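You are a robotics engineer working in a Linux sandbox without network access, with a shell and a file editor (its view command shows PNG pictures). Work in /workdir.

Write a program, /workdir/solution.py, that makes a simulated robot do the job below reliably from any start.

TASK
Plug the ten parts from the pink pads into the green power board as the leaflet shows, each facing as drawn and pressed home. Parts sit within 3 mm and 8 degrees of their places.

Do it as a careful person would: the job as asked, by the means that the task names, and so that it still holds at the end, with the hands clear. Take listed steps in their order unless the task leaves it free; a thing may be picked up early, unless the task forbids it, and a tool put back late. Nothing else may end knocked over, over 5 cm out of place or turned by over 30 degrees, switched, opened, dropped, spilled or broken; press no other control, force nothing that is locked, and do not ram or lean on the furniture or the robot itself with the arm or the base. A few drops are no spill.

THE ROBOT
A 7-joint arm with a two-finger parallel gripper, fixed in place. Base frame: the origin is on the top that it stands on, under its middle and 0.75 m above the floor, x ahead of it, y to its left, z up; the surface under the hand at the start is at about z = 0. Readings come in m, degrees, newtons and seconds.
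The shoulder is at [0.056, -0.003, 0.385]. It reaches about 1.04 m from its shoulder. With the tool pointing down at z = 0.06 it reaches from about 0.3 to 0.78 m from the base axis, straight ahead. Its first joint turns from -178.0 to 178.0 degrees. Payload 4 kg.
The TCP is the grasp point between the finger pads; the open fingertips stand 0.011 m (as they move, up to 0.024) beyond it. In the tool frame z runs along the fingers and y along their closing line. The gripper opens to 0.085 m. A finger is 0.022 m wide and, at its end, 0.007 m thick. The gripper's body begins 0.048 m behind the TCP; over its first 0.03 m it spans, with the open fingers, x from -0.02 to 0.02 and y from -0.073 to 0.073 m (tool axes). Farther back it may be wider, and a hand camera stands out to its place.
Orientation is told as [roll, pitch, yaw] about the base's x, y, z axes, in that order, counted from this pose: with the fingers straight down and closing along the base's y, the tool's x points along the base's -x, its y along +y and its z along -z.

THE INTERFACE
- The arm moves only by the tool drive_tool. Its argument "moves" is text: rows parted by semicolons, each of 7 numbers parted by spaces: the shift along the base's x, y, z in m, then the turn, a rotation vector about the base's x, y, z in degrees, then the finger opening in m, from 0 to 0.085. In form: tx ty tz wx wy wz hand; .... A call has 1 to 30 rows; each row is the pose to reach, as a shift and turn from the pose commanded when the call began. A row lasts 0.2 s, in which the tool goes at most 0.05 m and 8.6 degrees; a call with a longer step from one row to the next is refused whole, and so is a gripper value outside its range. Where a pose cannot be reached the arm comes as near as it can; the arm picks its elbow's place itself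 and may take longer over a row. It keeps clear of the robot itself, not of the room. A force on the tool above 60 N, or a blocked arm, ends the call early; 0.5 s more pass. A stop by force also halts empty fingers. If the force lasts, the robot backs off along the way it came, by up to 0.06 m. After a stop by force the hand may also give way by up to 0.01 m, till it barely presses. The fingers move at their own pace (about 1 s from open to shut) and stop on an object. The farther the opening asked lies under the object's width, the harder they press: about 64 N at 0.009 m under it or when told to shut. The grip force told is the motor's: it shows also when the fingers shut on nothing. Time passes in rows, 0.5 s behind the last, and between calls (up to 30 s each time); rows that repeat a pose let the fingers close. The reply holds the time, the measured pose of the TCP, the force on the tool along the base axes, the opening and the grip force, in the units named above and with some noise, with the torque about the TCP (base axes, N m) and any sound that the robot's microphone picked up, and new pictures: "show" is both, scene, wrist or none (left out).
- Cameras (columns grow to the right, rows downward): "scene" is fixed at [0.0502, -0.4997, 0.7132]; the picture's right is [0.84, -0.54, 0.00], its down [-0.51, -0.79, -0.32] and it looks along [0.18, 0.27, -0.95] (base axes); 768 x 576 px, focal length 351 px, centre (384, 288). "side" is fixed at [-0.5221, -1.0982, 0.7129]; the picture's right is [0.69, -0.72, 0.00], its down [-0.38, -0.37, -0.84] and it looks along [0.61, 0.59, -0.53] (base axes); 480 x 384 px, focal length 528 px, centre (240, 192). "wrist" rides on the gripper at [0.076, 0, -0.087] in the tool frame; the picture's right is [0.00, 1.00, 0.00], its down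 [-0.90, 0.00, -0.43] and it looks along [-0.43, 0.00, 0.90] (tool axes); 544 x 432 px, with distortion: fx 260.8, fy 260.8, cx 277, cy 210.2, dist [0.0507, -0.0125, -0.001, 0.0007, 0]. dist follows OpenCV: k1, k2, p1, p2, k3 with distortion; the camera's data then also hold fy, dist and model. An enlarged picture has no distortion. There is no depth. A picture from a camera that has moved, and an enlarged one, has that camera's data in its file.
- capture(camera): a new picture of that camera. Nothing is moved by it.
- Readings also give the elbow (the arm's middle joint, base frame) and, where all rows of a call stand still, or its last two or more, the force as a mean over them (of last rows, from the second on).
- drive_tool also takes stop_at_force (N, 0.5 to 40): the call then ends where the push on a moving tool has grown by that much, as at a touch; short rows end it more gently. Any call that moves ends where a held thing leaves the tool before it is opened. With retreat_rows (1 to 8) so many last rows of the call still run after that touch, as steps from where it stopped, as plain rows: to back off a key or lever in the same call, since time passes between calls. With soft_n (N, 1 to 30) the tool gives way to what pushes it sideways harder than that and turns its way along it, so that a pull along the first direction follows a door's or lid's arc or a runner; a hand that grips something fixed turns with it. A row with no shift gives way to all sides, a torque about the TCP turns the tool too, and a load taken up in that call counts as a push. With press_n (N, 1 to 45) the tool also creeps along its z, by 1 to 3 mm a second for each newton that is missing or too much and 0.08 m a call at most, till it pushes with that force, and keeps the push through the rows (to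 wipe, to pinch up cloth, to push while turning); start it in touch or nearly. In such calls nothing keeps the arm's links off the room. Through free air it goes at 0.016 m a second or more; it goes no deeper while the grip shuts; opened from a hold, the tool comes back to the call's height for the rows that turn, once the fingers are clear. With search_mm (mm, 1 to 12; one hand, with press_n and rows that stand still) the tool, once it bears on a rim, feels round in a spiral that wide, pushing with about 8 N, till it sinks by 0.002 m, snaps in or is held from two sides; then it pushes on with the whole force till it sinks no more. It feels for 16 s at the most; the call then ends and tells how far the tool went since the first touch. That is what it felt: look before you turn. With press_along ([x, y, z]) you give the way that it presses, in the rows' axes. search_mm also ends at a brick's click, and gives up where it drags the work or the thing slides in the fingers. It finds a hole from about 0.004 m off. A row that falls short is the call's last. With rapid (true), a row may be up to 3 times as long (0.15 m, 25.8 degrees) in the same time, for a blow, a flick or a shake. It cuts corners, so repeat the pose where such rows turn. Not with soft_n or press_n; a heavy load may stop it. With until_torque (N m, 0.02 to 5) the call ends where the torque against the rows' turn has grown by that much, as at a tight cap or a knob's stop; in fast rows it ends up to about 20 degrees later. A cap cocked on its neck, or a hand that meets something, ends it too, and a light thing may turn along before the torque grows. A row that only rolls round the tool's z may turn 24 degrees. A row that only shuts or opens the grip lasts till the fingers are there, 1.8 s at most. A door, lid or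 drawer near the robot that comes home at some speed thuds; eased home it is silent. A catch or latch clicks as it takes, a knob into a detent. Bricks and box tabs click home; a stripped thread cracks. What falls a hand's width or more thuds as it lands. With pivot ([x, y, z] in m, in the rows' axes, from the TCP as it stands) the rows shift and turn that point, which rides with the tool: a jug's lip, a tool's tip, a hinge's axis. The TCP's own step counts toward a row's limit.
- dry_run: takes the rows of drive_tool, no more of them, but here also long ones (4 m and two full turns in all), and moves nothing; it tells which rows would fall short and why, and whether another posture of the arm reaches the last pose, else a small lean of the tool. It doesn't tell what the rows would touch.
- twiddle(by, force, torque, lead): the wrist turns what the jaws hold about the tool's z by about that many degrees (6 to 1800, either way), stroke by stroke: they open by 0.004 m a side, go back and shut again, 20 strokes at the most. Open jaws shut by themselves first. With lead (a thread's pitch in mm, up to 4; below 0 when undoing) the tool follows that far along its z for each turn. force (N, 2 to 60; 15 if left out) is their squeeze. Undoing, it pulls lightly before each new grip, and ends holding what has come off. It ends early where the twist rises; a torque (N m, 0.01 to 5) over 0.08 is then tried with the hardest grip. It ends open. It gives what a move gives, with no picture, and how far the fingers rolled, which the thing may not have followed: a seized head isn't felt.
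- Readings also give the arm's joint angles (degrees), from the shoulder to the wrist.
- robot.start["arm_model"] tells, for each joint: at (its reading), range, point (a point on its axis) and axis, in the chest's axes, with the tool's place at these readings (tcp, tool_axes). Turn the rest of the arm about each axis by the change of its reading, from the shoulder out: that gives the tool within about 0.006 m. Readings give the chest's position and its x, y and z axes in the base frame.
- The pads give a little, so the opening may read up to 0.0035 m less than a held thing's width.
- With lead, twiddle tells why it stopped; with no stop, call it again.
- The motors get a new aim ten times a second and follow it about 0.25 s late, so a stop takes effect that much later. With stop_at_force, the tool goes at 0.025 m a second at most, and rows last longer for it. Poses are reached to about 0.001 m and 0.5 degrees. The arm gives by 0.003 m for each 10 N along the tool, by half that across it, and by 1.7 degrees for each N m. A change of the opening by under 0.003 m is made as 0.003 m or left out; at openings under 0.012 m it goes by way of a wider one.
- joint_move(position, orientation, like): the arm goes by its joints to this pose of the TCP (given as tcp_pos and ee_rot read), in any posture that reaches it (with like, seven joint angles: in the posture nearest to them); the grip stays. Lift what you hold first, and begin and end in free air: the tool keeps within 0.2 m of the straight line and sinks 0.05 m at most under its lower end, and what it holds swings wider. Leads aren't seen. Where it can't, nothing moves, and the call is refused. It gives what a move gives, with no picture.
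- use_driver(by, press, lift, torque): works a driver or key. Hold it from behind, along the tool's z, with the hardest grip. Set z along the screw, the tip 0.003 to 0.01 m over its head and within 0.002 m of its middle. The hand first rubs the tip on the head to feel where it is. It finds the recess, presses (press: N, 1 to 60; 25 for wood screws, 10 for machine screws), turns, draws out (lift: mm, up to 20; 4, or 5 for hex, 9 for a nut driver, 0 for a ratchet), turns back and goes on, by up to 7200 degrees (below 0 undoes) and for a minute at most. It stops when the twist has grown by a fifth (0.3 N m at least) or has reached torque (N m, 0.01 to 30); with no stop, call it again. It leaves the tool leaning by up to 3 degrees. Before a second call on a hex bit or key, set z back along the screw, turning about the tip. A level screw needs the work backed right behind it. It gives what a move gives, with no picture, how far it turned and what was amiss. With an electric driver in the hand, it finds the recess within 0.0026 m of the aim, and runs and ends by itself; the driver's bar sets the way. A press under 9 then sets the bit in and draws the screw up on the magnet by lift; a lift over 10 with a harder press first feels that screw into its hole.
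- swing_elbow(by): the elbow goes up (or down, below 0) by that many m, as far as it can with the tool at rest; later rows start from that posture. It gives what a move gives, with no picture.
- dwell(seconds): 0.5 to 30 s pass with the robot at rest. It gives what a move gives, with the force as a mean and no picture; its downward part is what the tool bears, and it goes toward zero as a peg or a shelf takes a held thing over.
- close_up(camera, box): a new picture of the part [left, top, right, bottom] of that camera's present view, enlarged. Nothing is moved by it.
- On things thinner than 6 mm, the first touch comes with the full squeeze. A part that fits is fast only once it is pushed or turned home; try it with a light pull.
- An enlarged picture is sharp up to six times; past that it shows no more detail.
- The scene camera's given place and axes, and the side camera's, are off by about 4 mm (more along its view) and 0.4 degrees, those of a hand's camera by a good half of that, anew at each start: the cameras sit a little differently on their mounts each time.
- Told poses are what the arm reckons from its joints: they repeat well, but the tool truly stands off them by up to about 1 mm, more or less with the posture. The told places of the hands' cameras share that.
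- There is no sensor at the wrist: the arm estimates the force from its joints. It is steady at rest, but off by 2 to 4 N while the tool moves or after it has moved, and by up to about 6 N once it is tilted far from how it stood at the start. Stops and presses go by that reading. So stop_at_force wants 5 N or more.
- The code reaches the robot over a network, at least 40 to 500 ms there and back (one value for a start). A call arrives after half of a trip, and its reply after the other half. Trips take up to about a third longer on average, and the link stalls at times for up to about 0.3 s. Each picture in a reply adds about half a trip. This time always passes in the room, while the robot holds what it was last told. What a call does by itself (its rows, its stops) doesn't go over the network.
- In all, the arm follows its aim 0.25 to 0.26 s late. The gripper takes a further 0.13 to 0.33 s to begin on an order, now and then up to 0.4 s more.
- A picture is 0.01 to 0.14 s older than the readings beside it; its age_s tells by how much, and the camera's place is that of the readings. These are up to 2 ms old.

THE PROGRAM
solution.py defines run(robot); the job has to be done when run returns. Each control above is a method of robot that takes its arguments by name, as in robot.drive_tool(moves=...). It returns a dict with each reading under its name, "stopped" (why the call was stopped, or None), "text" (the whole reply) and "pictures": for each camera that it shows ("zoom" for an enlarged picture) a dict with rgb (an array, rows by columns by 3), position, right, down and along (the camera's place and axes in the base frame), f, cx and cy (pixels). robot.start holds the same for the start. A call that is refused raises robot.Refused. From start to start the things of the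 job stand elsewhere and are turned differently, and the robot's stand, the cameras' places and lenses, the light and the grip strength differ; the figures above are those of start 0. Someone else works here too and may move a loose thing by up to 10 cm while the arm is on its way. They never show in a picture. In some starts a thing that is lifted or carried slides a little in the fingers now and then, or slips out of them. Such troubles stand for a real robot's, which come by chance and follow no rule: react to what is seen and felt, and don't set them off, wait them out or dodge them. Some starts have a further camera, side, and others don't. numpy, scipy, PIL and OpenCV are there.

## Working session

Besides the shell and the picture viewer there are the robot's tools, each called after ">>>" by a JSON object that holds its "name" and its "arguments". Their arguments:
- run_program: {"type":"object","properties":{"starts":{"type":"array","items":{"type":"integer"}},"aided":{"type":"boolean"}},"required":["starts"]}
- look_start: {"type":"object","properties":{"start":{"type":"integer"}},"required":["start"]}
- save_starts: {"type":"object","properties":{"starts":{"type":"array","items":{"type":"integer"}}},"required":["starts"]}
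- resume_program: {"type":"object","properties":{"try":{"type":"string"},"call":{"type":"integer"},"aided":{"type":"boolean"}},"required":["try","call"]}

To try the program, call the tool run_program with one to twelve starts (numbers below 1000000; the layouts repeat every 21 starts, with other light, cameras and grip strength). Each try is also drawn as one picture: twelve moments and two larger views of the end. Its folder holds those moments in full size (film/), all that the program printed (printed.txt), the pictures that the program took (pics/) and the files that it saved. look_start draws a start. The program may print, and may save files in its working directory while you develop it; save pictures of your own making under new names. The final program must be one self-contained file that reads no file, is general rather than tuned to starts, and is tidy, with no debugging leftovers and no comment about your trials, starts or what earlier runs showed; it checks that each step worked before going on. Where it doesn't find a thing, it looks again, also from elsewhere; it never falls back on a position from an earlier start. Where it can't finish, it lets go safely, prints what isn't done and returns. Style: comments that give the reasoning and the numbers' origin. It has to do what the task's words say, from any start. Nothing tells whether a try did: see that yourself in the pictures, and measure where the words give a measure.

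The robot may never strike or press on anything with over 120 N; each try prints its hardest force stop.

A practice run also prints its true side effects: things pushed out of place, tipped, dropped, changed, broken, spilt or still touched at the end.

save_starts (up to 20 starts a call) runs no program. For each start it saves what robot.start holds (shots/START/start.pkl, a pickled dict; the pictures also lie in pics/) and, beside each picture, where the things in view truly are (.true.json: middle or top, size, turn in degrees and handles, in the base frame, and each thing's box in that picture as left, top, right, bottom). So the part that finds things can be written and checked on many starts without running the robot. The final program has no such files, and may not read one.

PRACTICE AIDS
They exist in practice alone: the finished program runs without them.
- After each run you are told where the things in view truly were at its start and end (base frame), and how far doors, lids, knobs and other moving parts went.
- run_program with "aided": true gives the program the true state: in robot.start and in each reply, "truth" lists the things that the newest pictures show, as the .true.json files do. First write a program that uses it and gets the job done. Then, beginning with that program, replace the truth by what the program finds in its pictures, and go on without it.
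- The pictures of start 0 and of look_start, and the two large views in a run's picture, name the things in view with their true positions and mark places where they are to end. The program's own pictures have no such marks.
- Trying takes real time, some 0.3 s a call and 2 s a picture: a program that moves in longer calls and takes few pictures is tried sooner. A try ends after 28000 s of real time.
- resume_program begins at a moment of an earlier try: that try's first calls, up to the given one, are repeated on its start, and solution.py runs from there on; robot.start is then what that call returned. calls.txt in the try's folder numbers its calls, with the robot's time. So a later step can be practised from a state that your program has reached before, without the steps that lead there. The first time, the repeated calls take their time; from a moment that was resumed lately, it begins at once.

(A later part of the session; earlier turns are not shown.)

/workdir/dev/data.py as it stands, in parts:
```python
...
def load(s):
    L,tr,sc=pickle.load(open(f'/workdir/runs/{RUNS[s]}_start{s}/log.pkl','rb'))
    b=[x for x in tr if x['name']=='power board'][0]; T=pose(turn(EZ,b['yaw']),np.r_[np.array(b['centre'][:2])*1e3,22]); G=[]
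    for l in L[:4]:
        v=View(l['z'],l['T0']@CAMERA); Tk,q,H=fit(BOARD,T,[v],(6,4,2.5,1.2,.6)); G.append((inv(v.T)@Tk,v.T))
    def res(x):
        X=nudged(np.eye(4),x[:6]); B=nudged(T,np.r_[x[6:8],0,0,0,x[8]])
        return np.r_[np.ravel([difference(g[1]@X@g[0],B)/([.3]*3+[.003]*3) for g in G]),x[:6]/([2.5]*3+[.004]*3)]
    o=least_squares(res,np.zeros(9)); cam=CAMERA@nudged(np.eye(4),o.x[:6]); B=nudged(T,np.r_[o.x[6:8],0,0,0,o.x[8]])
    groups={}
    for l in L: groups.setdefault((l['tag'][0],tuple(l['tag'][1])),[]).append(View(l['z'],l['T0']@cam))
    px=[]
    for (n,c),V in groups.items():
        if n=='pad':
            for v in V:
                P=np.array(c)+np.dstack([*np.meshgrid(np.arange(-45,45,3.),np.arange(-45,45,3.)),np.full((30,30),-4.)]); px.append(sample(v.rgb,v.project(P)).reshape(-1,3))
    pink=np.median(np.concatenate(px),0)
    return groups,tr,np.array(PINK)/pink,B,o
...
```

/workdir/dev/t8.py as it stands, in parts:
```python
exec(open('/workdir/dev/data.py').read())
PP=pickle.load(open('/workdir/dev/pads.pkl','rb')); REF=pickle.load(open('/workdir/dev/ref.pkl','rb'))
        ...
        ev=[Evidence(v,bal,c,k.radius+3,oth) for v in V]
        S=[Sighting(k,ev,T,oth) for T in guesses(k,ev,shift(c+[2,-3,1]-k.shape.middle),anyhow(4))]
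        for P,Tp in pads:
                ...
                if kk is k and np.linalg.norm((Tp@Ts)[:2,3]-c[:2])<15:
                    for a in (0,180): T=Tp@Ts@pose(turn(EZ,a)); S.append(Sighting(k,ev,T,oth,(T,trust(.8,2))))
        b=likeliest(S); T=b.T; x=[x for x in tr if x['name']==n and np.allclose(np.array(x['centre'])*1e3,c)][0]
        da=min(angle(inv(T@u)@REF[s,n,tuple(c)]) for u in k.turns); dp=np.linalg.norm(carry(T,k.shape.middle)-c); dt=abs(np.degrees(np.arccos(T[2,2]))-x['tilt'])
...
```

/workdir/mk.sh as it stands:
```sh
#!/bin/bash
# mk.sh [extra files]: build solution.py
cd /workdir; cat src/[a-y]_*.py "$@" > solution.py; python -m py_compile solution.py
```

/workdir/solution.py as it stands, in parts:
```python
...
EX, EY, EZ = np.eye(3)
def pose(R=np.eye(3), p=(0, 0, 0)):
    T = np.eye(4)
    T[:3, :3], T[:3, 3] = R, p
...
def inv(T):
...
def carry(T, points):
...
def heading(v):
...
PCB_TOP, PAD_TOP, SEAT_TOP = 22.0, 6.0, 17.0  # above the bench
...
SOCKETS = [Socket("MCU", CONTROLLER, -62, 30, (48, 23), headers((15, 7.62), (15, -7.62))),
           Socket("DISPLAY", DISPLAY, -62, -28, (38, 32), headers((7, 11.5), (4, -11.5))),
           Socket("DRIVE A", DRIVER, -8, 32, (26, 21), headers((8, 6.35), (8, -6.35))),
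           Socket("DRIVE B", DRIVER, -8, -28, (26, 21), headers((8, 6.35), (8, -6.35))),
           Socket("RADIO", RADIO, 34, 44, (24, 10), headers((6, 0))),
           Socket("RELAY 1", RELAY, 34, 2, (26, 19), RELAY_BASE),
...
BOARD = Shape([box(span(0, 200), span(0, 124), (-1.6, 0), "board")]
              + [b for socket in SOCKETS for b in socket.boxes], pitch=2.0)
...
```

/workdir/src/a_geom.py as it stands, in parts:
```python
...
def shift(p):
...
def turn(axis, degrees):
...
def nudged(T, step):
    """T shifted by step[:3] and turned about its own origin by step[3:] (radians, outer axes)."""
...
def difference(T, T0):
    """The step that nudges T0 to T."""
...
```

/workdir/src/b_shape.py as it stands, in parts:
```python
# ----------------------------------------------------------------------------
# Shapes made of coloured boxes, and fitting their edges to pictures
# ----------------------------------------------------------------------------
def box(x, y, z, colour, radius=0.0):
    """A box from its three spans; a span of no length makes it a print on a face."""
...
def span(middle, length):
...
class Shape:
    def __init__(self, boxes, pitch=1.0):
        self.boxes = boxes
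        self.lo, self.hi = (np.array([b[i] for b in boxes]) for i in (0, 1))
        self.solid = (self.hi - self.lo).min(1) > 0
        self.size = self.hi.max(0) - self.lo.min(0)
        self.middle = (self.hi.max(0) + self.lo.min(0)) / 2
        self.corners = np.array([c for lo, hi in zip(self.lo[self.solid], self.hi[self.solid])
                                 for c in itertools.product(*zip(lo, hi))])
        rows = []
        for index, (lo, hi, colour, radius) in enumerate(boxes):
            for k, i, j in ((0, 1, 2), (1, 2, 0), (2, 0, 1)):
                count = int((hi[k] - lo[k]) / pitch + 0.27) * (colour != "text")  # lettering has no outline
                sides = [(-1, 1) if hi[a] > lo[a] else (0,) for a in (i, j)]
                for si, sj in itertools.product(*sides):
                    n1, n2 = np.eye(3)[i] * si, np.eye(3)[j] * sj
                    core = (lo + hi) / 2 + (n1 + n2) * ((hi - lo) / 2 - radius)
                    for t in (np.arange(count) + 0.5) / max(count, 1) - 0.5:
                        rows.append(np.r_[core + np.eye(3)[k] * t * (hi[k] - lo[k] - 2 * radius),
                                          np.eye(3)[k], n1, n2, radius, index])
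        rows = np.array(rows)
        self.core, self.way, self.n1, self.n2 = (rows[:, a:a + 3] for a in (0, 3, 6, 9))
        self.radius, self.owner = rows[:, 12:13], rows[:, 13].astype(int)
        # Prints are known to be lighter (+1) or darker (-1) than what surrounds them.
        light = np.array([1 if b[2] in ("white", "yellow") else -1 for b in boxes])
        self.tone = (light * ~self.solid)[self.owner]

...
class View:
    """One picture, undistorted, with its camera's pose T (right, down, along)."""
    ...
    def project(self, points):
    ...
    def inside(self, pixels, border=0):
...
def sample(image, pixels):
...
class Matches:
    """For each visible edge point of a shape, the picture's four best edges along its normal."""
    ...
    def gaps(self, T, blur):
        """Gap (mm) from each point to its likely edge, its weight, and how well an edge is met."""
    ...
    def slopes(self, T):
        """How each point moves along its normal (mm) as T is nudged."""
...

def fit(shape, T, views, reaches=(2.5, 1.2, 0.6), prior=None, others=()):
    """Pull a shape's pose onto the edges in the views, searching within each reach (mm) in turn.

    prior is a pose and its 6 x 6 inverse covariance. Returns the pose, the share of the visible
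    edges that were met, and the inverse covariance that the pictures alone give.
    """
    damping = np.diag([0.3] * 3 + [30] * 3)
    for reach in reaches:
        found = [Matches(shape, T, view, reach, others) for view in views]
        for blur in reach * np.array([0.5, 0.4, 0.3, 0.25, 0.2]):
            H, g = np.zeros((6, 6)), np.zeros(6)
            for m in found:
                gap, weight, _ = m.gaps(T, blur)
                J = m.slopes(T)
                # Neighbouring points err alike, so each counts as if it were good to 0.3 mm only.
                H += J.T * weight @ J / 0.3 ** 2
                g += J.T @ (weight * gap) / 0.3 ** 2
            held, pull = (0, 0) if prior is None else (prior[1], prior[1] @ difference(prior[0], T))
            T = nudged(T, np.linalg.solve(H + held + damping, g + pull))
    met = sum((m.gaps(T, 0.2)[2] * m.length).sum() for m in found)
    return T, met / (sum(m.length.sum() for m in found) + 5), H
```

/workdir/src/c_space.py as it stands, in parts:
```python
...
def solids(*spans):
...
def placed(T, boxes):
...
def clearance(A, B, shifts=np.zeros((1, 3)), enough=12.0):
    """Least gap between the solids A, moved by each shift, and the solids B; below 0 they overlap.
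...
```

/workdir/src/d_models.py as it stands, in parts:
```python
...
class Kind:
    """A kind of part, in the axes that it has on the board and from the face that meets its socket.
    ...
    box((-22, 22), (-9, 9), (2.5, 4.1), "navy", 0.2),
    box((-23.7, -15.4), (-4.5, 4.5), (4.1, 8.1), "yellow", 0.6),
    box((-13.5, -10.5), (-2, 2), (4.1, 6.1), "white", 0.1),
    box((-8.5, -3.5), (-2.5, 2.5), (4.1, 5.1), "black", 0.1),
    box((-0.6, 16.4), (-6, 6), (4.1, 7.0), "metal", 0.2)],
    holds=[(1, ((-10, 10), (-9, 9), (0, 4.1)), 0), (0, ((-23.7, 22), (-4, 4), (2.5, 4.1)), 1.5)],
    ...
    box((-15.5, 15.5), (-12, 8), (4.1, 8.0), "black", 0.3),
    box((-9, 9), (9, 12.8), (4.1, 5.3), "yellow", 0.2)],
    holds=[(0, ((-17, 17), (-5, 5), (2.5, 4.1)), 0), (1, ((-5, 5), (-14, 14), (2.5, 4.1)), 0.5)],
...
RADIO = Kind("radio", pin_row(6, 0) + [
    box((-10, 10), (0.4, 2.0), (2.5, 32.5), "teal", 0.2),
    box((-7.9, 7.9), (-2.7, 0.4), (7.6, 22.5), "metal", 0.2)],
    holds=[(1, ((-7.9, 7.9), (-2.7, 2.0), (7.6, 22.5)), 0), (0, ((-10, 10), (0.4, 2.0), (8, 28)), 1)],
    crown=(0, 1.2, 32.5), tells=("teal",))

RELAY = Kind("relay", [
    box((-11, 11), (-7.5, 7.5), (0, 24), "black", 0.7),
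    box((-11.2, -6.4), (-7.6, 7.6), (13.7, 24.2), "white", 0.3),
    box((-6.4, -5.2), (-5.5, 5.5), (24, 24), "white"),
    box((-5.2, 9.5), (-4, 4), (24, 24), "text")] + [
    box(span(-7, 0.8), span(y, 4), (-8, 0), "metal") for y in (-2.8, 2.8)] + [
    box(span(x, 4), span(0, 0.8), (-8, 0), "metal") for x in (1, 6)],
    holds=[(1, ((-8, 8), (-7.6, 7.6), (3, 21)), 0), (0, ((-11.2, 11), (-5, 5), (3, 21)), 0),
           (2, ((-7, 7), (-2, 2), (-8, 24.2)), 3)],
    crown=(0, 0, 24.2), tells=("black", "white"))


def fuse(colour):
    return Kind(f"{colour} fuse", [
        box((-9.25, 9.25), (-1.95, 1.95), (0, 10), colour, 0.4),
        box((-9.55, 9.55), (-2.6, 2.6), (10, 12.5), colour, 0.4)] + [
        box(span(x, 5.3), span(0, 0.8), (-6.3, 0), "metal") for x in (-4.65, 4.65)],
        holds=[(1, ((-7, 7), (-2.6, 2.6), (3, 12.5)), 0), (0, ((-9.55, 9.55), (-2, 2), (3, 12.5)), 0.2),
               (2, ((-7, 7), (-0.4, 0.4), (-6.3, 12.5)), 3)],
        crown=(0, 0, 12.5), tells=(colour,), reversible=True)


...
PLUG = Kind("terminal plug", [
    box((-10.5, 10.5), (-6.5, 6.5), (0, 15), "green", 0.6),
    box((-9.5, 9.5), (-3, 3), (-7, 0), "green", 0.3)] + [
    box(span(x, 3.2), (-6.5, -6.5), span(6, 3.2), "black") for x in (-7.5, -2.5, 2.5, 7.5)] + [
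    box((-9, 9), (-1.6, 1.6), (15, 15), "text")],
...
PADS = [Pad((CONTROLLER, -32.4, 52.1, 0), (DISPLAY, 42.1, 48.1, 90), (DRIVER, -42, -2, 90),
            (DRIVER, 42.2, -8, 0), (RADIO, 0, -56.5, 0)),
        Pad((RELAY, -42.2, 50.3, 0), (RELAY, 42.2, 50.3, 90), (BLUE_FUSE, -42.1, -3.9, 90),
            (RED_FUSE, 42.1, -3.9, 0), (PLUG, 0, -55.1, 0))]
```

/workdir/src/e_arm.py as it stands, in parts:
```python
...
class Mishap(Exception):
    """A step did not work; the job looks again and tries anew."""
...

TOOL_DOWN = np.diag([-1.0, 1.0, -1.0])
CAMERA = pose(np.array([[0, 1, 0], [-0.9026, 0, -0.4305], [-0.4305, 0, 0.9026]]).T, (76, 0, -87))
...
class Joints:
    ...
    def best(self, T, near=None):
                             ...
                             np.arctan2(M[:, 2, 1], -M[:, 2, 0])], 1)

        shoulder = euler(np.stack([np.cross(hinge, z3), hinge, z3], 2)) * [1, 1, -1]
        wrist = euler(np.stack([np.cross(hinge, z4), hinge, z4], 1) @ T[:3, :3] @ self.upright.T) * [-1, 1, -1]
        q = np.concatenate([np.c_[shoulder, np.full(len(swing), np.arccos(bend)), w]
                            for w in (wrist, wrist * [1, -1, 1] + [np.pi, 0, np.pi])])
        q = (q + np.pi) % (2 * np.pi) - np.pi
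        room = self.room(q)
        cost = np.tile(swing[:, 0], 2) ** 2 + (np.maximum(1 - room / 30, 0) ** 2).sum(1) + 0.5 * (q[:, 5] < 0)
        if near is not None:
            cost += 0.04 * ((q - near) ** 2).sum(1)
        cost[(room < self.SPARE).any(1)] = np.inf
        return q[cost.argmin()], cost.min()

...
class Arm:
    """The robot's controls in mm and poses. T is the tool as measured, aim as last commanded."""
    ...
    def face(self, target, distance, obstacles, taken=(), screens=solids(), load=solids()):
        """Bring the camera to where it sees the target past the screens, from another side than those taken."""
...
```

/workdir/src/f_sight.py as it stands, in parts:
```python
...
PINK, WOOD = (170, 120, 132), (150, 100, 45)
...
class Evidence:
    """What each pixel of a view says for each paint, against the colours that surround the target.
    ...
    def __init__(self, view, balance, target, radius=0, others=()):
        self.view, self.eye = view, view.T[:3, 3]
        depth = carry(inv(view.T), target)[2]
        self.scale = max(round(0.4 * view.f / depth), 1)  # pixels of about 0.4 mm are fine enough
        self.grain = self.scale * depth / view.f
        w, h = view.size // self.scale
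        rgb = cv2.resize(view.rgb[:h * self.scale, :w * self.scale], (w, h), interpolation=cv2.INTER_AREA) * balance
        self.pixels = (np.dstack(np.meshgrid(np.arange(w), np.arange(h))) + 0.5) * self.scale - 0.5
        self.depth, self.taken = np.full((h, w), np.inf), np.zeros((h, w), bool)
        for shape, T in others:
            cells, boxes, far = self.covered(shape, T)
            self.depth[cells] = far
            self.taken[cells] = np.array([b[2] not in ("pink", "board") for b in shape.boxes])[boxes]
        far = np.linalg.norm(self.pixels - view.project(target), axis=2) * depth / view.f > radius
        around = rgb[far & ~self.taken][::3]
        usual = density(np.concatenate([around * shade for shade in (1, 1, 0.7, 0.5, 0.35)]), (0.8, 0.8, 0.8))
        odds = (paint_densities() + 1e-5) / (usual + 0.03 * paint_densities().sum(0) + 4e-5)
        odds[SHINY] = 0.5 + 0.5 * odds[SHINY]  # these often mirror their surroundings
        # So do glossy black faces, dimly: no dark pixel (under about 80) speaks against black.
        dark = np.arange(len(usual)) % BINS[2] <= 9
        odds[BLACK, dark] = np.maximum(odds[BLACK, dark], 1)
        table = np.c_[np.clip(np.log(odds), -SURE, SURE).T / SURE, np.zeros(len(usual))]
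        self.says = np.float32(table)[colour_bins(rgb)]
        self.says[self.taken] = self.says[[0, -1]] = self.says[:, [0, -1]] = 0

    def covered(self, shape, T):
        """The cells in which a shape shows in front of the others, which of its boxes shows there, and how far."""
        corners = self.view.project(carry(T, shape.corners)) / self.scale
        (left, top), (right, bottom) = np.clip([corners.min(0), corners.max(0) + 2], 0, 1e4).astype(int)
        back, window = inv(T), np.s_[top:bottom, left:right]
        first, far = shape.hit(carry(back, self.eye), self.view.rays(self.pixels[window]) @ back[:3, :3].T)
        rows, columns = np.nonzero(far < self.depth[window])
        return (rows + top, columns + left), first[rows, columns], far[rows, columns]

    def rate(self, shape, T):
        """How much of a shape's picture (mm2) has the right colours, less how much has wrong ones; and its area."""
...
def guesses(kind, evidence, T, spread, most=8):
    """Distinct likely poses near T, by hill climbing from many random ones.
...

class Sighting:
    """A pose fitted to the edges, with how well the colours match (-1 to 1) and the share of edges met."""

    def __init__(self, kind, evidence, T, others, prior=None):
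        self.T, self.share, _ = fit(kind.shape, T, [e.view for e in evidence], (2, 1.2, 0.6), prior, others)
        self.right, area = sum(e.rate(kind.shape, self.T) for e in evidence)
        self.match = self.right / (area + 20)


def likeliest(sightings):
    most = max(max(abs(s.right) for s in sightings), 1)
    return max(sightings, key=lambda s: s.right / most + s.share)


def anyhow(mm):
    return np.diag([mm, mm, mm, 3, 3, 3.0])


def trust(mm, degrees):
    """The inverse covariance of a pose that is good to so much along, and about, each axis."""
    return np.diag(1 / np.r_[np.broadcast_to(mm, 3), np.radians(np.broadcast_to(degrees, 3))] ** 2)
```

```bash
cd /workdir && python - <<'E'
s=open('/workdir/src/d_models.py').read()
a=s.index('RELAY = Kind('); b=s.index('def fuse(')
s=s[:a]+'''RELAY = Kind("relay", [
    box((-10.85, 10.85), (-7.4, 7.4), (0, 24), "black", 0.7),
    box((-10.5, -6.4), (-7.62, 7.62), (13.8, 24.1), "white", 0.1),
    box((-6.4, -5.2), (-5.5, 5.5), (24, 24), "white"),
    box((-5.2, 9.5), (-4, 4), (24, 24), "text")] + [
    box(span(-7, 0.85), span(y, 3.7), (-8.1, 0), "metal") for y in (-3, 3)] + [
    box(span(x, 3.7), span(0, 0.85), (-8.1, 0), "metal") for x in (1, 6)],
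    holds=[(1, ((-8, 8), (-7.5, 7.5), (3, 21)), 0), (0, ((-10.85, 10.85), (-5, 5), (3, 21)), 0),
           (2, ((-7, 7), (-2, 2), (-8, 24)), 3)],
    crown=(0, 0, 24), tells=("black", "white"))


'''+s[b:]
s=s.replace('box((-9.25, 9.25), (-1.95, 1.95), (0, 10), colour, 0.4)','box((-9.27, 9.27), (-1.9, 1.9), (0, 10), colour, 0.4)').replace('(10, 12.5), colour, 0.4)','(10, 12.6), colour, 0.4)').replace('box(span(x, 5.3), span(0, 0.8), (-6.3, 0), "metal")','box(span(x, 5.3), span(0, 0.65), (-6.5, 0), "metal")')
s=s.replace('box((-10, 10), (0.4, 2.0), (2.5, 32.5), "teal", 0.2)','box((-10, 10), (0, 1.6), (2.5, 32.7), "teal", 0.2)').replace('box((-7.9, 7.9), (-2.7, 0.4), (7.6, 22.5), "metal", 0.2)','box((-7.55, 7.55), (-3, 0), (6.3, 21.2), "metal", 0.2)')
s=s.replace('holds=[(1, ((-7.9, 7.9), (-2.7, 2.0), (7.6, 22.5)), 0), (0, ((-10, 10), (0.4, 2.0), (8, 28)), 1)],\n    crown=(0, 1.2, 32.5)','holds=[(1, ((-7.5, 7.5), (-3, 1.6), (6.3, 21.2)), 0), (0, ((-10, 10), (0, 1.6), (8, 28)), 1)],\n    crown=(0, 0.8, 32.7)')
s=s.replace('box((-9, 9), (9, 12.8), (4.1, 5.3), "yellow", 0.2)','box((-9, 9), (9.3, 12.75), (4.1, 5.25), "yellow", 0.2)').replace('box((-23.7, -15.4), (-4.5, 4.5), (4.1, 8.1), "yellow", 0.6)','box((-23.6, -15.5), (-4.55, 4.55), (4.1, 8.0), "yellow", 0.6)').replace('box((-0.6, 16.4), (-6, 6)','box((-0.5, 16.5), (-6, 6)')
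s=s.replace('box((-10.5, 10.5), (-6.5, 6.5), (0, 15), "green", 0.6)','box((-10.55, 10.55), (-6.45, 6.45), (0, 15), "green", 0.6)').replace('(-6.5, -6.5), span(6, 3.2)','(-6.45, -6.45), span(6, 3.2)')
open('/workdir/src/d_models.py','w').write(s)
E
cp /tmp/poses.pkl /tmp/poses0.pkl; python - <<'E'
import pickle
R=pickle.load(open('/workdir/dev/ref.pkl','rb')); N=pickle.load(open('/tmp/poses0.pkl','rb'))
for k,T in R.items():
    if T[2,2]<.9 and k[:2] in ((3,'relay'),(8,'relay'),(16,'terminal plug')): R[k]=N[k]
pickle.dump(R,open('/workdir/dev/ref.pkl','wb'))
E
python dev/t8.py
```

```text
1 con 0.95/0.71 0.5/0/0 | dis 0.76/0.78 0.4/0/0 | dri 0.45/0.65 1.0/2/3 | dri 0.85/0.56 0.4/1/1 | rad 0.44/0.68 1.5/1/4 | rel 0.92/0.53 1.9/4/9 | rel 0.40/0.72 0.9/0/1 | red 0.80/0.60 1.1/0/0 | blu 0.61/0.82 1.5/1/21 | ter 0.72/0.76 1.1/1/0
3 con 1.03/0.72 1.5/1/0 | dis 0.89/0.70 1.5/1/0 | dri 0.79/0.66 1.6/1/0 | dri 0.73/0.73 2.0/0/0 | rad 0.71/0.83 1.3/1/3 | rel 0.79/0.66 2.3/0/0 | rel 0.50/0.75 1.5/0/1 | red 0.80/0.68 1.6/0/0 | blu 0.80/0.69 1.8/1/1 | ter 0.79/0.35 1.1/22/22
2 con 0.96/0.75 0.6/0/0 | dis 0.88/0.87 0.5/1/0 | dri 0.69/0.84 0.5/0/0 | dri 0.70/0.84 1.1/0/0 | rad 0.46/0.81 0.4/0/0 | rel 0.84/0.76 0.7/0/1 | rel 0.42/0.73 0.4/0/1 | red 0.82/0.71 0.5/0/0 | blu 0.74/0.86 1.6/0/1
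4 con 0.98/0.86 1.0/0/0 | dis 0.95/0.80 1.1/0/0 | dri 0.55/0.81 0.9/1/5 | dri 0.72/0.77 0.8/1/0 | rad 0.53/0.77 1.1/0/0 | rel 0.31/0.57 1.5/1/1 | red 0.78/0.60 1.0/0/0 | blu 0.85/0.80 1.6/1/1 | ter 0.76/0.87 1.2/0/0
7 con 1.01/0.71 0.6/0/0 | dis 0.61/0.89 0.9/0/0 | dri 0.48/0.51 1.3/7/7 | dri 0.73/0.50 2.3/1/10 | rad 0.40/0.71 1.2/0/5 | rel 0.81/0.65 1.4/1/1 | rel 0.42/0.57 1.0/2/2 | red 0.80/0.64 1.4/0/1 | ter 0.75/0.69 1.4/1/0
8 con 0.96/0.85 0.2/0/0 | dis 0.90/0.68 0.9/2/1 | dri 0.73/0.78 0.7/0/0 | dri 1.22/0.75 0.6/1/0 | rad 0.48/0.79 1.2/0/3 | rel 0.79/0.75 0.6/0/104 | rel 0.50/0.84 0.5/0/1 | red 0.83/0.75 0.6/0/0 | blu 0.76/0.73 0.8/0/1 | ter 0.67/0.83 0.6/0/0
16 con 0.93/0.73 0.9/0/0 | dis 0.85/0.73 0.6/0/0 | dri 0.73/0.81 0.4/0/0 | dri 0.68/0.77 0.6/0/0 | rad 0.40/0.67 1.4/0/1 | rel 0.45/0.75 1.0/0/1 | red 0.85/0.74 1.0/0/0 | blu 0.82/0.76 1.3/1/1 | ter 0.71/0.83 1.3/0/0
17 con 1.06/0.85 0.6/0/0 | dis 0.92/0.78 0.8/0/0 | dri 0.77/0.65 1.4/1/0 | dri 0.69/0.79 1.4/0/0 | rad 0.71/0.83 0.8/1/0 | rel 0.82/0.78 1.9/1/1 | rel 0.53/0.82 1.0/0/2 | red 0.81/0.64 1.2/0/0 | blu 0.71/0.83 1.7/0/0 | ter 0.77/0.84 2.1/0/0
44.86593985557556 22
```

View /workdir/pics/m1.png

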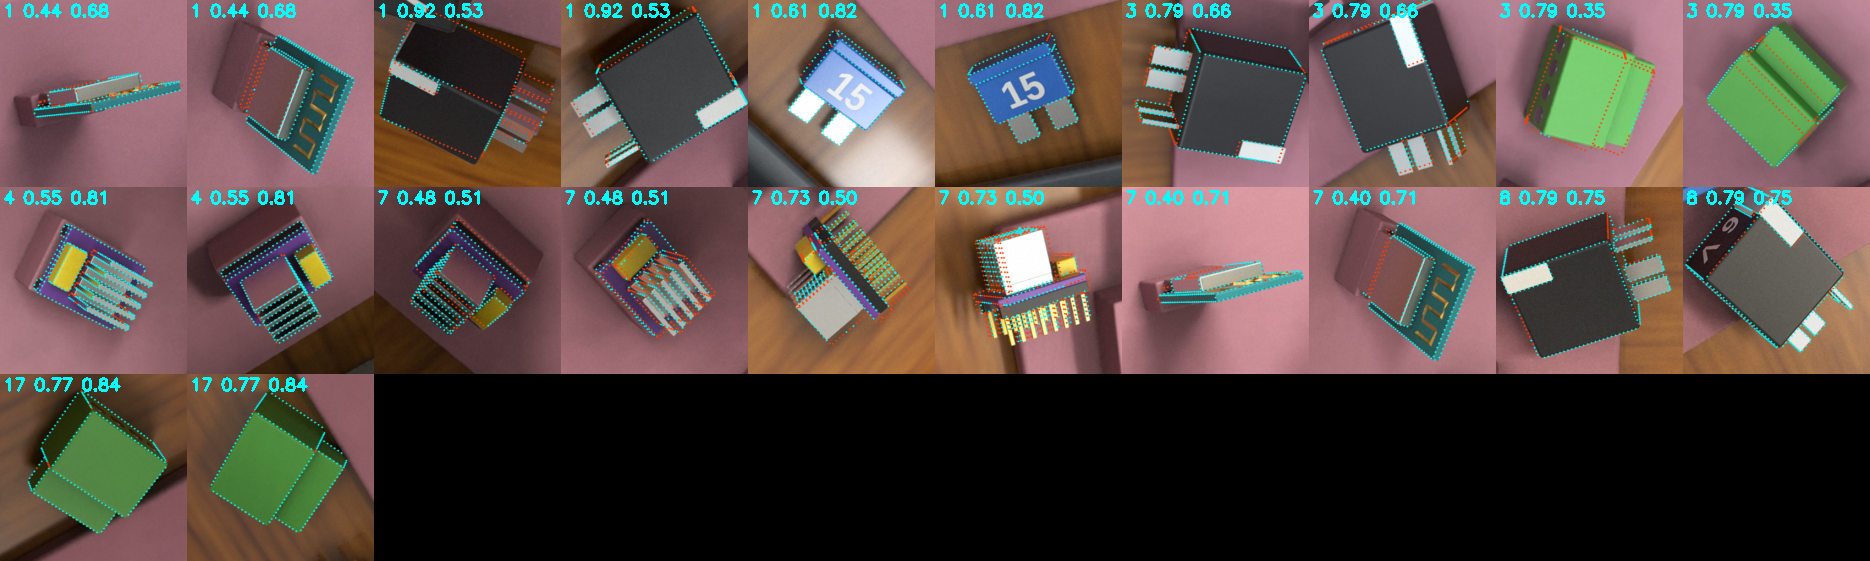

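```bash
cd /workdir && python - <<'E'
s=open('/workdir/src/b_shape.py').read()
a=s.index('def fit(')
s=s[:a]+'''def fit(shape, T, views, reaches=(2.5, 1.2, 0.6), prior=None, others=()):
    """Pull a shape's pose onto the edges in the views, searching within each reach (mm) in turn.

    prior is a pose and its 6 x 6 inverse covariance. Returns the pose and the share of the visible
    edges that were met.
    """
    # The tool stands off its told pose differently in each posture, so each of several views may slip.
    slips, give = np.zeros((len(views), 3)), 0.3 if len(views) > 1 else 0.01
    stiffness = np.diag([0.3] * 3 + [30] * 3 + [give ** -2] * slips.size)  # the first six only damp
    for reach in reaches:
        found = [Matches(shape, shift(slip) @ T, view, reach, others) for view, slip in zip(views, slips)]
        for blur in reach * np.array([0.5, 0.4, 0.3, 0.25, 0.2]):
            H, g = stiffness.copy(), np.r_[np.zeros(6), -slips.ravel() / give ** 2]
            for m, slip, own in zip(found, slips, np.eye(len(views))):
                gap, weight, _ = m.gaps(shift(slip) @ T, blur)
                J = m.slopes(T)
                J = np.c_[J, np.kron(own, J[:, :3])]
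                # Neighbouring points err alike, so each counts as if it were good to 0.3 mm only.
                H += J.T * weight @ J / 0.3 ** 2
                g += J.T @ (weight * gap) / 0.3 ** 2
            if prior is not None:
                H[:6, :6] += prior[1]
                g[:6] += prior[1] @ difference(prior[0], T)
            step = np.linalg.solve(H, g)
            T, slips = nudged(T, step[:6]), slips + step[6:].reshape(-1, 3)
    met = sum((m.gaps(shift(slip) @ T, 0.2)[2] * m.length).sum() for m, slip in zip(found, slips))
    return T, met / (sum(m.length.sum() for m in found) + 5)


'''
open('/workdir/src/b_shape.py','w').write(s)
s=open('/workdir/src/f_sight.py').read()
a=s.index('class Sighting'); b=s.index('def anyhow')
s=s[:a]+'''class Sighting:
    """A pose fitted to the edges, with how well the colours match (-1 to 1) and the share of edges met."""

    def __init__(self, kind, evidence, T, others, prior=None):
        self.T, self.share = fit(kind.shape, T, [e.view for e in evidence], (2, 1.2, 0.6), prior, others)
        self.right, area = sum(e.rate(kind.shape, self.T) for e in evidence)
        self.match, self.prior = self.right / (area + 20), prior


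def likeliest(kind, evidence, starts, others, shakes=0):
    """The best of the fits from these (pose, prior) pairs; shaking it gets it out of near misses."""
    def merit(s):
        return 0.6 * s.right / most + s.share

    found = [Sighting(kind, evidence, T, others, prior) for T, prior in starts]
    most, chance = max(max(abs(s.right) for s in found), 1), np.random.default_rng(0)
    best = max(found, key=merit)
    for count in range(shakes):
        if count > 3 and best.share > 0.72:
            break
        size = (1 + count % 2) * np.array([0.4, 0.4, 0.4, 0.08, 0.08, 0.08])
        T = nudged(best.T @ shift(kind.body), chance.normal(0, size)) @ shift(-kind.body)
        best = max(best, Sighting(kind, evidence, T, others, best.prior), key=merit)
    return best


'''+s[b:]
open('/workdir/src/f_sight.py','w').write(s)
s=open('/workdir/dev/t8.py').read()
s=s.replace("S=[Sighting(k,ev,T,oth) for T in","S=[(T,None) for T in").replace("S.append(Sighting(k,ev,T,oth,(T,trust(.8,2))))","S.append((T,(T,trust(.8,2))))").replace("b=likeliest(S)","b=likeliest(k,ev,S,oth,24)")
open('/workdir/dev/t8.py','w').write(s)
s=open('/workdir/dev/data.py').read()
s=s.replace("Tk,q,H=fit","Tk,q=fit")
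open('/workdir/dev/data.py','w').write(s)
E
python dev/t8.py
```

```text
1 con 0.94/0.84 0.4/0/0 | dis 0.75/0.79 0.4/0/0 | dri 0.46/0.75 0.7/0/2 | dri 0.82/0.75 0.3/1/1 | rad 0.44/0.71 1.2/1/4 | rel 0.93/0.79 1.4/1/6 | rel 0.41/0.78 0.9/0/1 | red 0.80/0.74 0.9/0/0 | blu 0.61/0.83 1.4/1/21 | ter 0.75/0.90 0.9/1/1
3 con 1.01/0.87 1.3/0/1 | dis 0.89/0.80 1.5/0/1 | dri 0.76/0.79 1.2/0/1 | dri 0.69/0.77 1.5/0/0 | rad 0.71/0.83 1.1/1/3 | rel 0.79/0.81 1.9/1/1 | rel 0.50/0.85 1.5/0/1 | red 0.79/0.75 1.5/0/0 | blu 0.79/0.83 1.5/0/0 | ter 0.80/0.83 1.6/0/3
2 con 0.96/0.85 0.6/0/0 | dis 0.88/0.88 0.5/1/0 | dri 0.70/0.84 0.6/0/0 | dri 0.70/0.86 1.0/0/0 | rad 0.45/0.81 0.3/0/0 | rel 0.84/0.79 0.9/0/1 | rel 0.42/0.78 0.2/0/1 | red 0.82/0.71 0.5/0/0 | blu 0.74/0.87 1.2/0/0
4 con 0.98/0.87 1.0/0/0 | dis 0.94/0.86 1.1/0/0 | dri 0.54/0.81 0.9/1/5 | dri 0.72/0.79 0.8/0/0 | rad 0.48/0.75 0.9/0/0 | rel 0.32/0.80 1.0/0/2 | red 0.79/0.70 0.5/0/0 | blu 0.85/0.83 1.6/0/1 | ter 0.76/0.89 1.1/0/0
7 con 1.01/0.86 0.5/0/0 | dis 0.60/0.89 0.9/0/0 | dri 0.42/0.76 0.8/0/0 | dri 0.81/0.75 1.2/1/1 | rad 0.40/0.73 1.2/0/5 | rel 0.81/0.77 1.1/0/2 | rel 0.38/0.77 0.9/0/2 | red 0.80/0.74 1.0/0/1 | ter 0.75/0.84 1.1/0/1
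8 con 0.96/0.85 0.2/0/0 | dis 0.90/0.89 0.4/1/2 | dri 0.73/0.82 0.7/0/0 | dri 1.22/0.75 0.6/1/0 | rad 0.45/0.84 0.9/0/3 | rel 0.79/0.78 0.6/1/104 | rel 0.50/0.86 0.3/0/2 | red 0.83/0.75 0.5/0/0 | blu 0.75/0.83 0.5/0/1 | ter 0.67/0.85 0.6/0/0
16 con 0.91/0.81 0.6/0/0 | dis 0.85/0.75 0.5/1/0 | dri 0.72/0.82 0.4/0/0 | dri 0.68/0.79 0.6/0/0 | rad 0.39/0.71 0.9/0/1 | rel 0.43/0.81 1.0/0/1 | red 0.85/0.77 1.1/0/0 | blu 0.82/0.83 1.3/1/1 | ter 0.71/0.86 1.4/0/0
17 con 1.05/0.90 0.7/0/0 | dis 0.92/0.91 0.9/0/0 | dri 0.75/0.81 1.2/0/1 | dri 0.66/0.80 1.1/0/0 | rad 0.72/0.87 0.7/0/0 | rel 0.82/0.78 1.8/1/1 | rel 0.53/0.86 1.0/0/2 | red 0.81/0.75 1.2/0/0 | blu 0.70/0.86 1.8/0/0 | ter 0.77/0.87 1.7/0/0
57.45439958572388 12
```

```bash
cd /workdir
cat > src/g_plane.py <<'E'
# ----------------------------------------------------------------------------
# Finding the big things roughly, by their hue in pictures laid flat onto the bench
# ----------------------------------------------------------------------------

def level_grid(middle, half, step, z):
    ticks = np.arange(-(half // step), half // step + 1) * float(step)
    return np.dstack([*np.meshgrid(middle[0] + ticks, middle[1] + ticks), np.full((len(ticks),) * 2, z)])


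def hues(views, grid):
    """Maps from 0 to 1 of what is pink in any view, and of what is unlike wood and pads in all of them.

    Glare and the hand whiten or hide the wood, but in another place in each view.
    """
    pink, grey = np.zeros(grid.shape[:2], np.float32), np.full(grid.shape[:2], np.nan, np.float32)
    for view in views:
        pixels = view.project(grid)
        r, g, b = np.moveaxis(np.log(sample(cv2.GaussianBlur(view.rgb, (0, 0), 0.8), pixels) + np.float32(12)), -1, 0)
        # log(r / g) and log(b / g) are about 0.32 and 0.09 on the pads, 0.39 and -0.57 on the wood.
        pink = np.maximum(pink, np.clip(np.min([r - g - 0.12, 0.7 - r + g, b - g + 0.2], axis=0) / 0.1, 0, 1))
        grey = np.fmin(grey, np.where(view.inside(pixels), np.clip((0.22 - r + g) / 0.15, 0, 1), np.nan))
    return pink, np.nan_to_num(grey, nan=0.5)


def peaks(heat, apart, count):
    """Rows and columns of the highest points of a map, some cells apart."""
    heat, found = heat.copy(), []
    for _ in range(count):
        row, column = np.unravel_index(heat.argmax(), heat.shape)
        found.append((row, column))
        cv2.circle(heat, (int(column), int(row)), int(apart), -1.0, -1)
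    return found


def beyond(points, size):
    """How far points lie outside a rectangle about the origin (below 0: inside)."""
    return (np.abs(points[..., :2]) - np.divide(size, 2)).max(-1)


def rectangles(hue, grid, size, count):
    """Likely poses of a rectangle that has the hue while its rim of 16 mm has not, with scores up to 1."""
    step = grid[0, 1, 0] - grid[0, 0, 0]
    offsets = level_grid((0, 0), np.hypot(*size) / 2 + 24, step, 0)
    yaws, scores = np.arange(0, 180, np.degrees(2 * step / max(size))), []
    for yaw in yaws:
        out = beyond(offsets @ turn(EZ, yaw), size)
        inner, band, rim = (np.float32(part / part.sum()) for part in (out < 0, np.abs(out + 12) < 12, np.abs(out - 8) < 8))
        scores.append(cv2.filter2D(hue, -1, (inner + band) / 2 - rim, borderType=cv2.BORDER_REPLICATE))
    best, way = np.max(scores, axis=0), np.argmax(scores, axis=0)
    return [(pose(turn(EZ, yaws[way[cell]]), grid[cell] * [1, 1, 0]), best[cell])
            for cell in peaks(best, 0.8 * min(size) / step, count)]


E
cat > src/h_bench.py <<'E'
# ----------------------------------------------------------------------------
# What is where on the bench
# ----------------------------------------------------------------------------

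BENCH = solids(((-2000, 2000), (-2000, 2000), (-50, 0)))
PLATFORM = solids(((-92, 115), (-140, 300), (0, 103)))  # that the arm stands on
STAND = (420, 185, 270)  # the space that the leaflet and its stand take
# The board's base plate, which shows around the PCB, and its two capacitors.
BOARD_SOLIDS = np.concatenate([BOARD.solids, solids(
    (span(0, 216), span(0, 138), (-PCB_TOP, -1.6)), (span(-90, 8), span(0, 8), (0, 9)), (span(-30, 8), span(1, 8), (0, 9)))])
# Tools lie beside the row of pads and board, the taller the farther out: (distance, height).
CLUTTER = solids(*[((-1500, 1500), (side * out, side * 1500), (0, height)) for side in (1, -1)
                   for out, height in ((115, 32), (230, 95), (330, 200), (500, 1000))])
LEVEL = trust((100, 100, 0.5), (0.15, 0.15, 100))  # for things that stand flat on the bench


class Part:
    """One of the ten parts: its pose, if known, and whether it is home in its socket."""

    def __init__(self, socket):
        self.socket, self.kind, self.name = socket, socket.kind, f"{socket.kind.name} ({socket.label})"
        self.T, self.home = None, False
        self.mistaken = []  # places where something only looked like it from afar


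class Bench:
    def __init__(self, arm):
        self.arm, self.parts = arm, [Part(socket) for socket in SOCKETS]
        self.board, self.pads, self.row, self.balance = None, [], None, np.ones(3)
        # Until the leaflet is found, the hand stays above its height everywhere.
        self.clutter, self.stand = solids(), solids(((-2000, 2000), (-2000, 2000), (0, STAND[2])))
        self.calibrated = False

    def placed_parts(self, but):
        poses = ((p, self.board @ p.socket.home if p.home else p.T) for p in self.parts if p is not but)
        return [(part.kind, T) for part, T in poses if T is not None]

    def shapes(self, but=None):
        return ([(pad.shape, T) for pad, T in self.pads] + [(BOARD, self.board)] * (self.board is not None)
                + [(kind.shape, T) for kind, T in self.placed_parts(but)])

    def things(self, but=None):
        """The solids of all that has been measured. What the fingers need not come near is grown by 1.5 mm."""
        shunned = np.concatenate([PLATFORM, self.stand] + [placed(T, kind.solids) for kind, T in self.placed_parts(but)])
        shunned[:, 4] += 1.5
        board = [] if self.board is None else [placed(self.board, BOARD_SOLIDS)]
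        return np.concatenate([BENCH, shunned, *board] + [placed(T, pad.shape.solids) for pad, T in self.pads])

    def obstacles(self, but=None):
        return np.concatenate([self.things(but), self.clutter])

    def views(self, target, distance, width, count, but=None, load=solids()):
        views = []
        for _ in range(count):
            self.arm.face(target, distance, self.obstacles(), [v.T[:3, 3] for v in views], self.things(but), load)
            views.append(self.arm.look(target, width))
        return views

    def survey(self):
        """Find the leaflet, the board, the pads and the parts on and around them."""
        if self.row is None:
            self.find_row()
        # Looking down on both ends and on the middle of the row shows the leaflet wherever it is in the way.
        views = []
        for along in (-300, -80, 80, 300):
            try:
                views += self.views(carry(self.row, (along, 0, 0)), 500, 1000, 1)
            except Mishap:
                continue
        grid = level_grid(self.row[:3, 3], 800, 4, 3)
        pink, grey = hues(views, grid)
        pads = [T for T, score in rectangles(pink, grid, (152, 152), 2) if score > 0.4]
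        grey[beyond(grid - PLATFORM[0, 3], 2 * PLATFORM[0, 4, :2] + 60) < 0] = 0
        stands = [T for T, score in rectangles(grey, grid, STAND[:2], 3) if score > 0.4
                  and min((np.linalg.norm(T[:2, 3] - pad[:2, 3]) for pad in pads), default=0) < 480]
        if len(pads) < 2 or not stands:
            raise Mishap("the pads and the leaflet are not all in sight")
        self.stand = placed(stands[0], solids((span(0, STAND[0] + 8), span(0, STAND[1] + 30), (0, STAND[2]))))
        self.board, self.pads = None, []
        for part in self.parts:
            part.T = None
        self.find_board(views)
        for T in pads:
            self.find_pad(T)

    def find_row(self):
        """Find the two pads roughly: with the cameras as they stand, then from other places."""
        robot, grid = self.arm.robot, level_grid((0, 0), 900, 6, PAD_TOP)
        views = [View(picture) for picture in robot.start["pictures"].values()]
        start = heading(self.arm.T[:3, 3])
        for swing in (0, 35, -35, 70, -70, 105, -105, 140, -140):
            (a, _), (b, score) = rectangles(hues(views, grid)[0], grid, (155, 155), 2)
            if score > 0.5:
                self.row = pose(turn(EZ, heading(b[:3, 3] - a[:3, 3])), (a[:3, 3] + b[:3, 3]) / 2)
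                self.clutter = placed(self.row, CLUTTER)
                return
            views += self.views(turn(EZ, start + swing) @ (450 * EX), 480, 1000, 1)
            views.append(View(robot.capture(camera="scene")["pictures"]["scene"]))
        raise Mishap("the pads are not in sight")

    def find_board(self, overviews, load=solids()):
        grid = level_grid(self.row[:3, 3], 360, 3, PCB_TOP - 4)
        candidates = rectangles(hues(overviews, grid)[1], grid, (212, 134), 4)
        for rough, _ in sorted(candidates, key=lambda c: np.linalg.norm(c[0][:3, 3] - self.row[:3, 3]) / 1000 - c[1]):
            rough = shift(PCB_TOP * EZ) @ rough
            views = self.views(rough[:3, 3], 270, 290, 2, load=load)
            starts = [rough @ pose(turn(EZ, half + yaw), (0, aside, 0))
                      for half in (0, 180) for yaw, aside in ((0, 0), (3, 0), (-3, 0), (0, 6), (0, -6))]
            T, share = max((fit(BOARD, T, views[:1], (8, 5, 3, 1.5), (T, LEVEL / 25)) for T in starts), key=lambda f: f[1])
            if share > 0.4:
                self.board = T
                return self.measure_board(views, load)
        raise Mishap("the board is not in sight")

    def measure_board(self, views, load):
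        """Fit the board; the first time also find how the camera sits, since all views must agree on it."""
        arm = self.arm
        while len(views) < 5 and not self.calibrated:
            arm.face(self.board[:3, 3], 260, self.obstacles(), [v.T[:3, 3] for v in views], self.things(), load)
            views.append(arm.look(self.board[:3, 3], 270))
        seen = [inv(view.T) @ fit(BOARD, self.board, [view], (6, 4, 2.5, 1.2, 0.6))[0] for view in views]
        level = pose(turn(EZ, heading(self.board[:3, 0])), (*self.board[:2, 3], PCB_TOP))
        # A mount is off by about 2.5 mm and 0.25 degrees; one view is good to 0.3 mm and 0.17 degrees.
        loose = np.repeat([2.5, 0.004], 3) * (0.01 if self.calibrated else 1)

        def unknowns(x):
            return nudged(np.eye(4), x[:6]), nudged(level, np.r_[x[6:8], 0, 0, 0, x[8]])

        def errors(x):
            mount, board = unknowns(x)
            return np.concatenate([x[:6] / loose] + [difference(view.T @ mount @ T, board) / np.repeat([0.3, 0.003], 3)
                                                     for view, T in zip(views, seen)])

        mount, self.board = unknowns(least_squares(errors, np.zeros(9), loss="soft_l1", f_scale=2).x)
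        arm.camera, self.calibrated = arm.camera @ mount, True

    def find_pad(self, rough):
        views = self.views(rough[:3, 3] + 10 * EZ, 300, 320, 2)
        inner = carry(rough, level_grid((0, 0), 55, 3, PAD_TOP))
        self.balance = PINK / np.median([sample(view.rgb, view.project(inner)) for view in views], axis=(0, 1, 2))
        evidence = [Evidence(view, self.balance, rough[:3, 3], 0, self.shapes()) for view in views]
        options = []
        for pad, yaw in itertools.product(PADS, (0, 90, 180, 270)):
            T = rough @ pose(turn(EZ, yaw))
            T, share = fit(pad.shape, T, views, (10, 6, 3, 1.5), (T, LEVEL))
            # Empty seats tell by their edges which pad it is and how it lies, the others by the parts on them.
            ratings = [sum(e.rate(kind.shape, T @ seat) for e in evidence) for kind, seat in pad.seats]
            options.append((share + 0.15 * sum(max(right / (area + 20), 0) for right, area in ratings), pad, T))
        self.pads.append(max(options, key=lambda option: option[0])[1:])
        self.spot(views, rough[:3, 3])

    def seated(self, kind, near, within):
        """Starts for a fit: the part standing either way round in each of its seats near a point."""
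        seats = [T @ seat for pad, T in self.pads for other, seat in pad.seats if other is kind]
        poses = [T @ pose(turn(EZ, yaw)) for T in seats for yaw in (0, 180) if np.linalg.norm(T[:2, 3] - near[:2]) < within]
        return [(T, (T, trust(0.8, 2))) for T in poses]

    def spot(self, views, middle):
        """Look for all missing parts in wide views of the bench around a point."""
        grid = level_grid(middle, 200, 2, 13)
        evidence = [Evidence(view, self.balance, middle, 0, self.shapes()) for view in views]
        for part in self.parts:
            if part.home or part.T is not None:
                continue
            kind, others = part.kind, self.shapes()
            heat = sum(e.heat(kind, grid) for e in evidence) / len(evidence)
            for cell in peaks(heat, kind.radius / 2, 4):
                if heat[cell] < 0.02 or any(np.linalg.norm(grid[cell][:2] - place[:2]) < 10 for place in part.mistaken):
                    continue
                starts = [(T, None) for T in guesses(kind, evidence, shift(grid[cell] - kind.shape.middle), anyhow(7), 4)]
                found = likeliest(kind, evidence, starts + self.seated(kind, grid[cell], 20), others, 6)
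                self.log.append((kind.name, heat[cell], found.match, found.share, found.T, found.right))
                if found.match > 0.25 and found.share > 0.45 and self.rests(kind, found.T):
                    part.T = found.T
                    for e in evidence:
                        e.leave_out(kind.shape, part.T)
                    break

    def rests(self, kind, T):
        """Whether a part in this pose neither floats nor sinks into anything but a seat or a socket."""
        body = placed(T, kind.solids)
        things = self.things()
        return clearance(body, things)[0] < 3 and clearance(body[:-1], things)[0] > -4

    def inspect(self, part):
        """Measure a part from close by; tells whether it still is where it was last seen."""
        kind, middle = part.kind, carry(part.T, part.kind.shape.middle)
        views, others = self.views(middle, 190, 3 * kind.radius, 2, but=part), self.shapes(part)
        evidence = [Evidence(view, self.balance, middle, kind.radius + 3, others) for view in views]
        starts = [(T, None) for T in [part.T, *guesses(kind, evidence, part.T, anyhow(4))]]
        found = likeliest(kind, evidence, starts + self.seated(kind, middle, 12), others, 24)
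        self.log.append(("near " + kind.name, 0, found.match, found.share, found.T, found.right))
        part.T = found.T if found.match > 0.15 and found.share > 0.55 else None
        return part.T is not None

    def locate(self, part, last=None):
        """Make sure of a part's pose: where it was, else around there, else all over the work place."""
        if part.T is not None:
            last = carry(part.T, part.kind.shape.middle)
            if self.inspect(part):
                return
        lookouts = [] if last is None else [last * [1, 1, 0]]
        lookouts += [None] + [carry(self.row, (along, aside, 0)) for aside in (0, 130, -130) for along in (0, 210, -210)]
        for target in lookouts:
            if target is None:
                self.survey()
            else:
                try:
                    self.spot(self.views(target + 10 * EZ, 300, 340, 2), target)
                except Mishap:
                    continue
            if part.T is not None:
                place = carry(part.T, part.kind.shape.middle)
                if self.inspect(part):
                    return
                part.mistaken.append(place)
        raise Lost(f"the {part.name} is nowhere in sight")


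E
python - <<'E'
s=open('/workdir/src/f_sight.py').read()
s=s.replace('''        self.depth, self.taken = np.full((h, w), np.inf), np.zeros((h, w), bool)
        for shape, T in others:
            cells, boxes, far = self.covered(shape, T)
            self.depth[cells] = far
            self.taken[cells] = np.array([b[2] not in ("pink", "board") for b in shape.boxes])[boxes]
''','''        self.depth, self.taken, self.says = np.full((h, w), np.inf), np.zeros((h, w), bool), np.zeros((h, w))
        for shape, T in others:
            self.leave_out(shape, T)
''')
s=s.replace('''    def covered(self, shape, T):''','''    def leave_out(self, shape, T):
        cells, boxes, far = self.covered(shape, T)
        self.depth[cells] = far
        self.taken[cells] = np.array([b[2] not in ("pink", "board") for b in shape.boxes])[boxes]
        self.says[self.taken] = 0

    def covered(self, shape, T):''')
open('/workdir/src/f_sight.py','w').write(s)
s=open('/workdir/src/b_shape.py').read()
s=s.replace('''        self.middle = (self.hi.max(0) + self.lo.min(0)) / 2
''','''        self.middle = (self.hi.max(0) + self.lo.min(0)) / 2
        self.solids = solids(*np.dstack([self.lo, self.hi])[self.solid])
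''')
open('/workdir/src/b_shape.py','w').write(s)
s=open('/workdir/src/e_arm.py').read()
s=s.replace('''TOOL_DOWN = ''','''class Lost(Mishap):
    """A part is not to be found."""


TOOL_DOWN = ''',1)
s=s.replace('''        cost = np.tile(swing[:, 0], 2) ** 2 + (np.maximum(1 - room / 30, 0) ** 2).sum(1) + 0.5 * (q[:, 5] < 0)
''','''        cost = np.tile(swing[:, 0], 2) ** 2 + (np.maximum(1 - room / 30, 0) ** 2).sum(1) + 0.5 * (q[:, 5] < 0)
        cost += np.maximum(1 - np.abs(q[:, 5]) / 0.25, 0)  # a straight wrist spins at each small move
''')
open('/workdir/src/e_arm.py','w').write(s)
E
mv src/c_space.py src/a_space.py
cat > dev/sv.py <<'E'
import pickle,time,traceback
def run(robot):
    arm=Arm(robot); b=Bench(arm); b.log=[]; V=[]
    ol=arm.look
    def look(t,w):
        v=ol(t,w); V.append((dict(rgb=v.rgb,f=v.f,cx=v.centre[0]+.5,cy=v.centre[1]+.5,right=v.T[:3,0],down=v.T[:3,1],along=v.T[:3,2],position=v.T[:3,3]/1000),t,w)); return v
    arm.look=look; t=time.time()
    try: b.survey()
    except Exception as e: print(traceback.format_exc()[-400:])
    pickle.dump(dict(V=V,log=b.log,row=b.row,board=b.board,pads=[(PADS.index(p),T) for p,T in b.pads],stand=b.stand,parts=[p.T for p in b.parts],cam=arm.camera,bal=b.balance),open('log.pkl','wb'))
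    print(len(V),'views; missing',[p.name for p in b.parts if p.T is None],round(time.time()-t))
E
./mk.sh dev/sv.py && python -c "
import solution"
```

```text
(no output)
```

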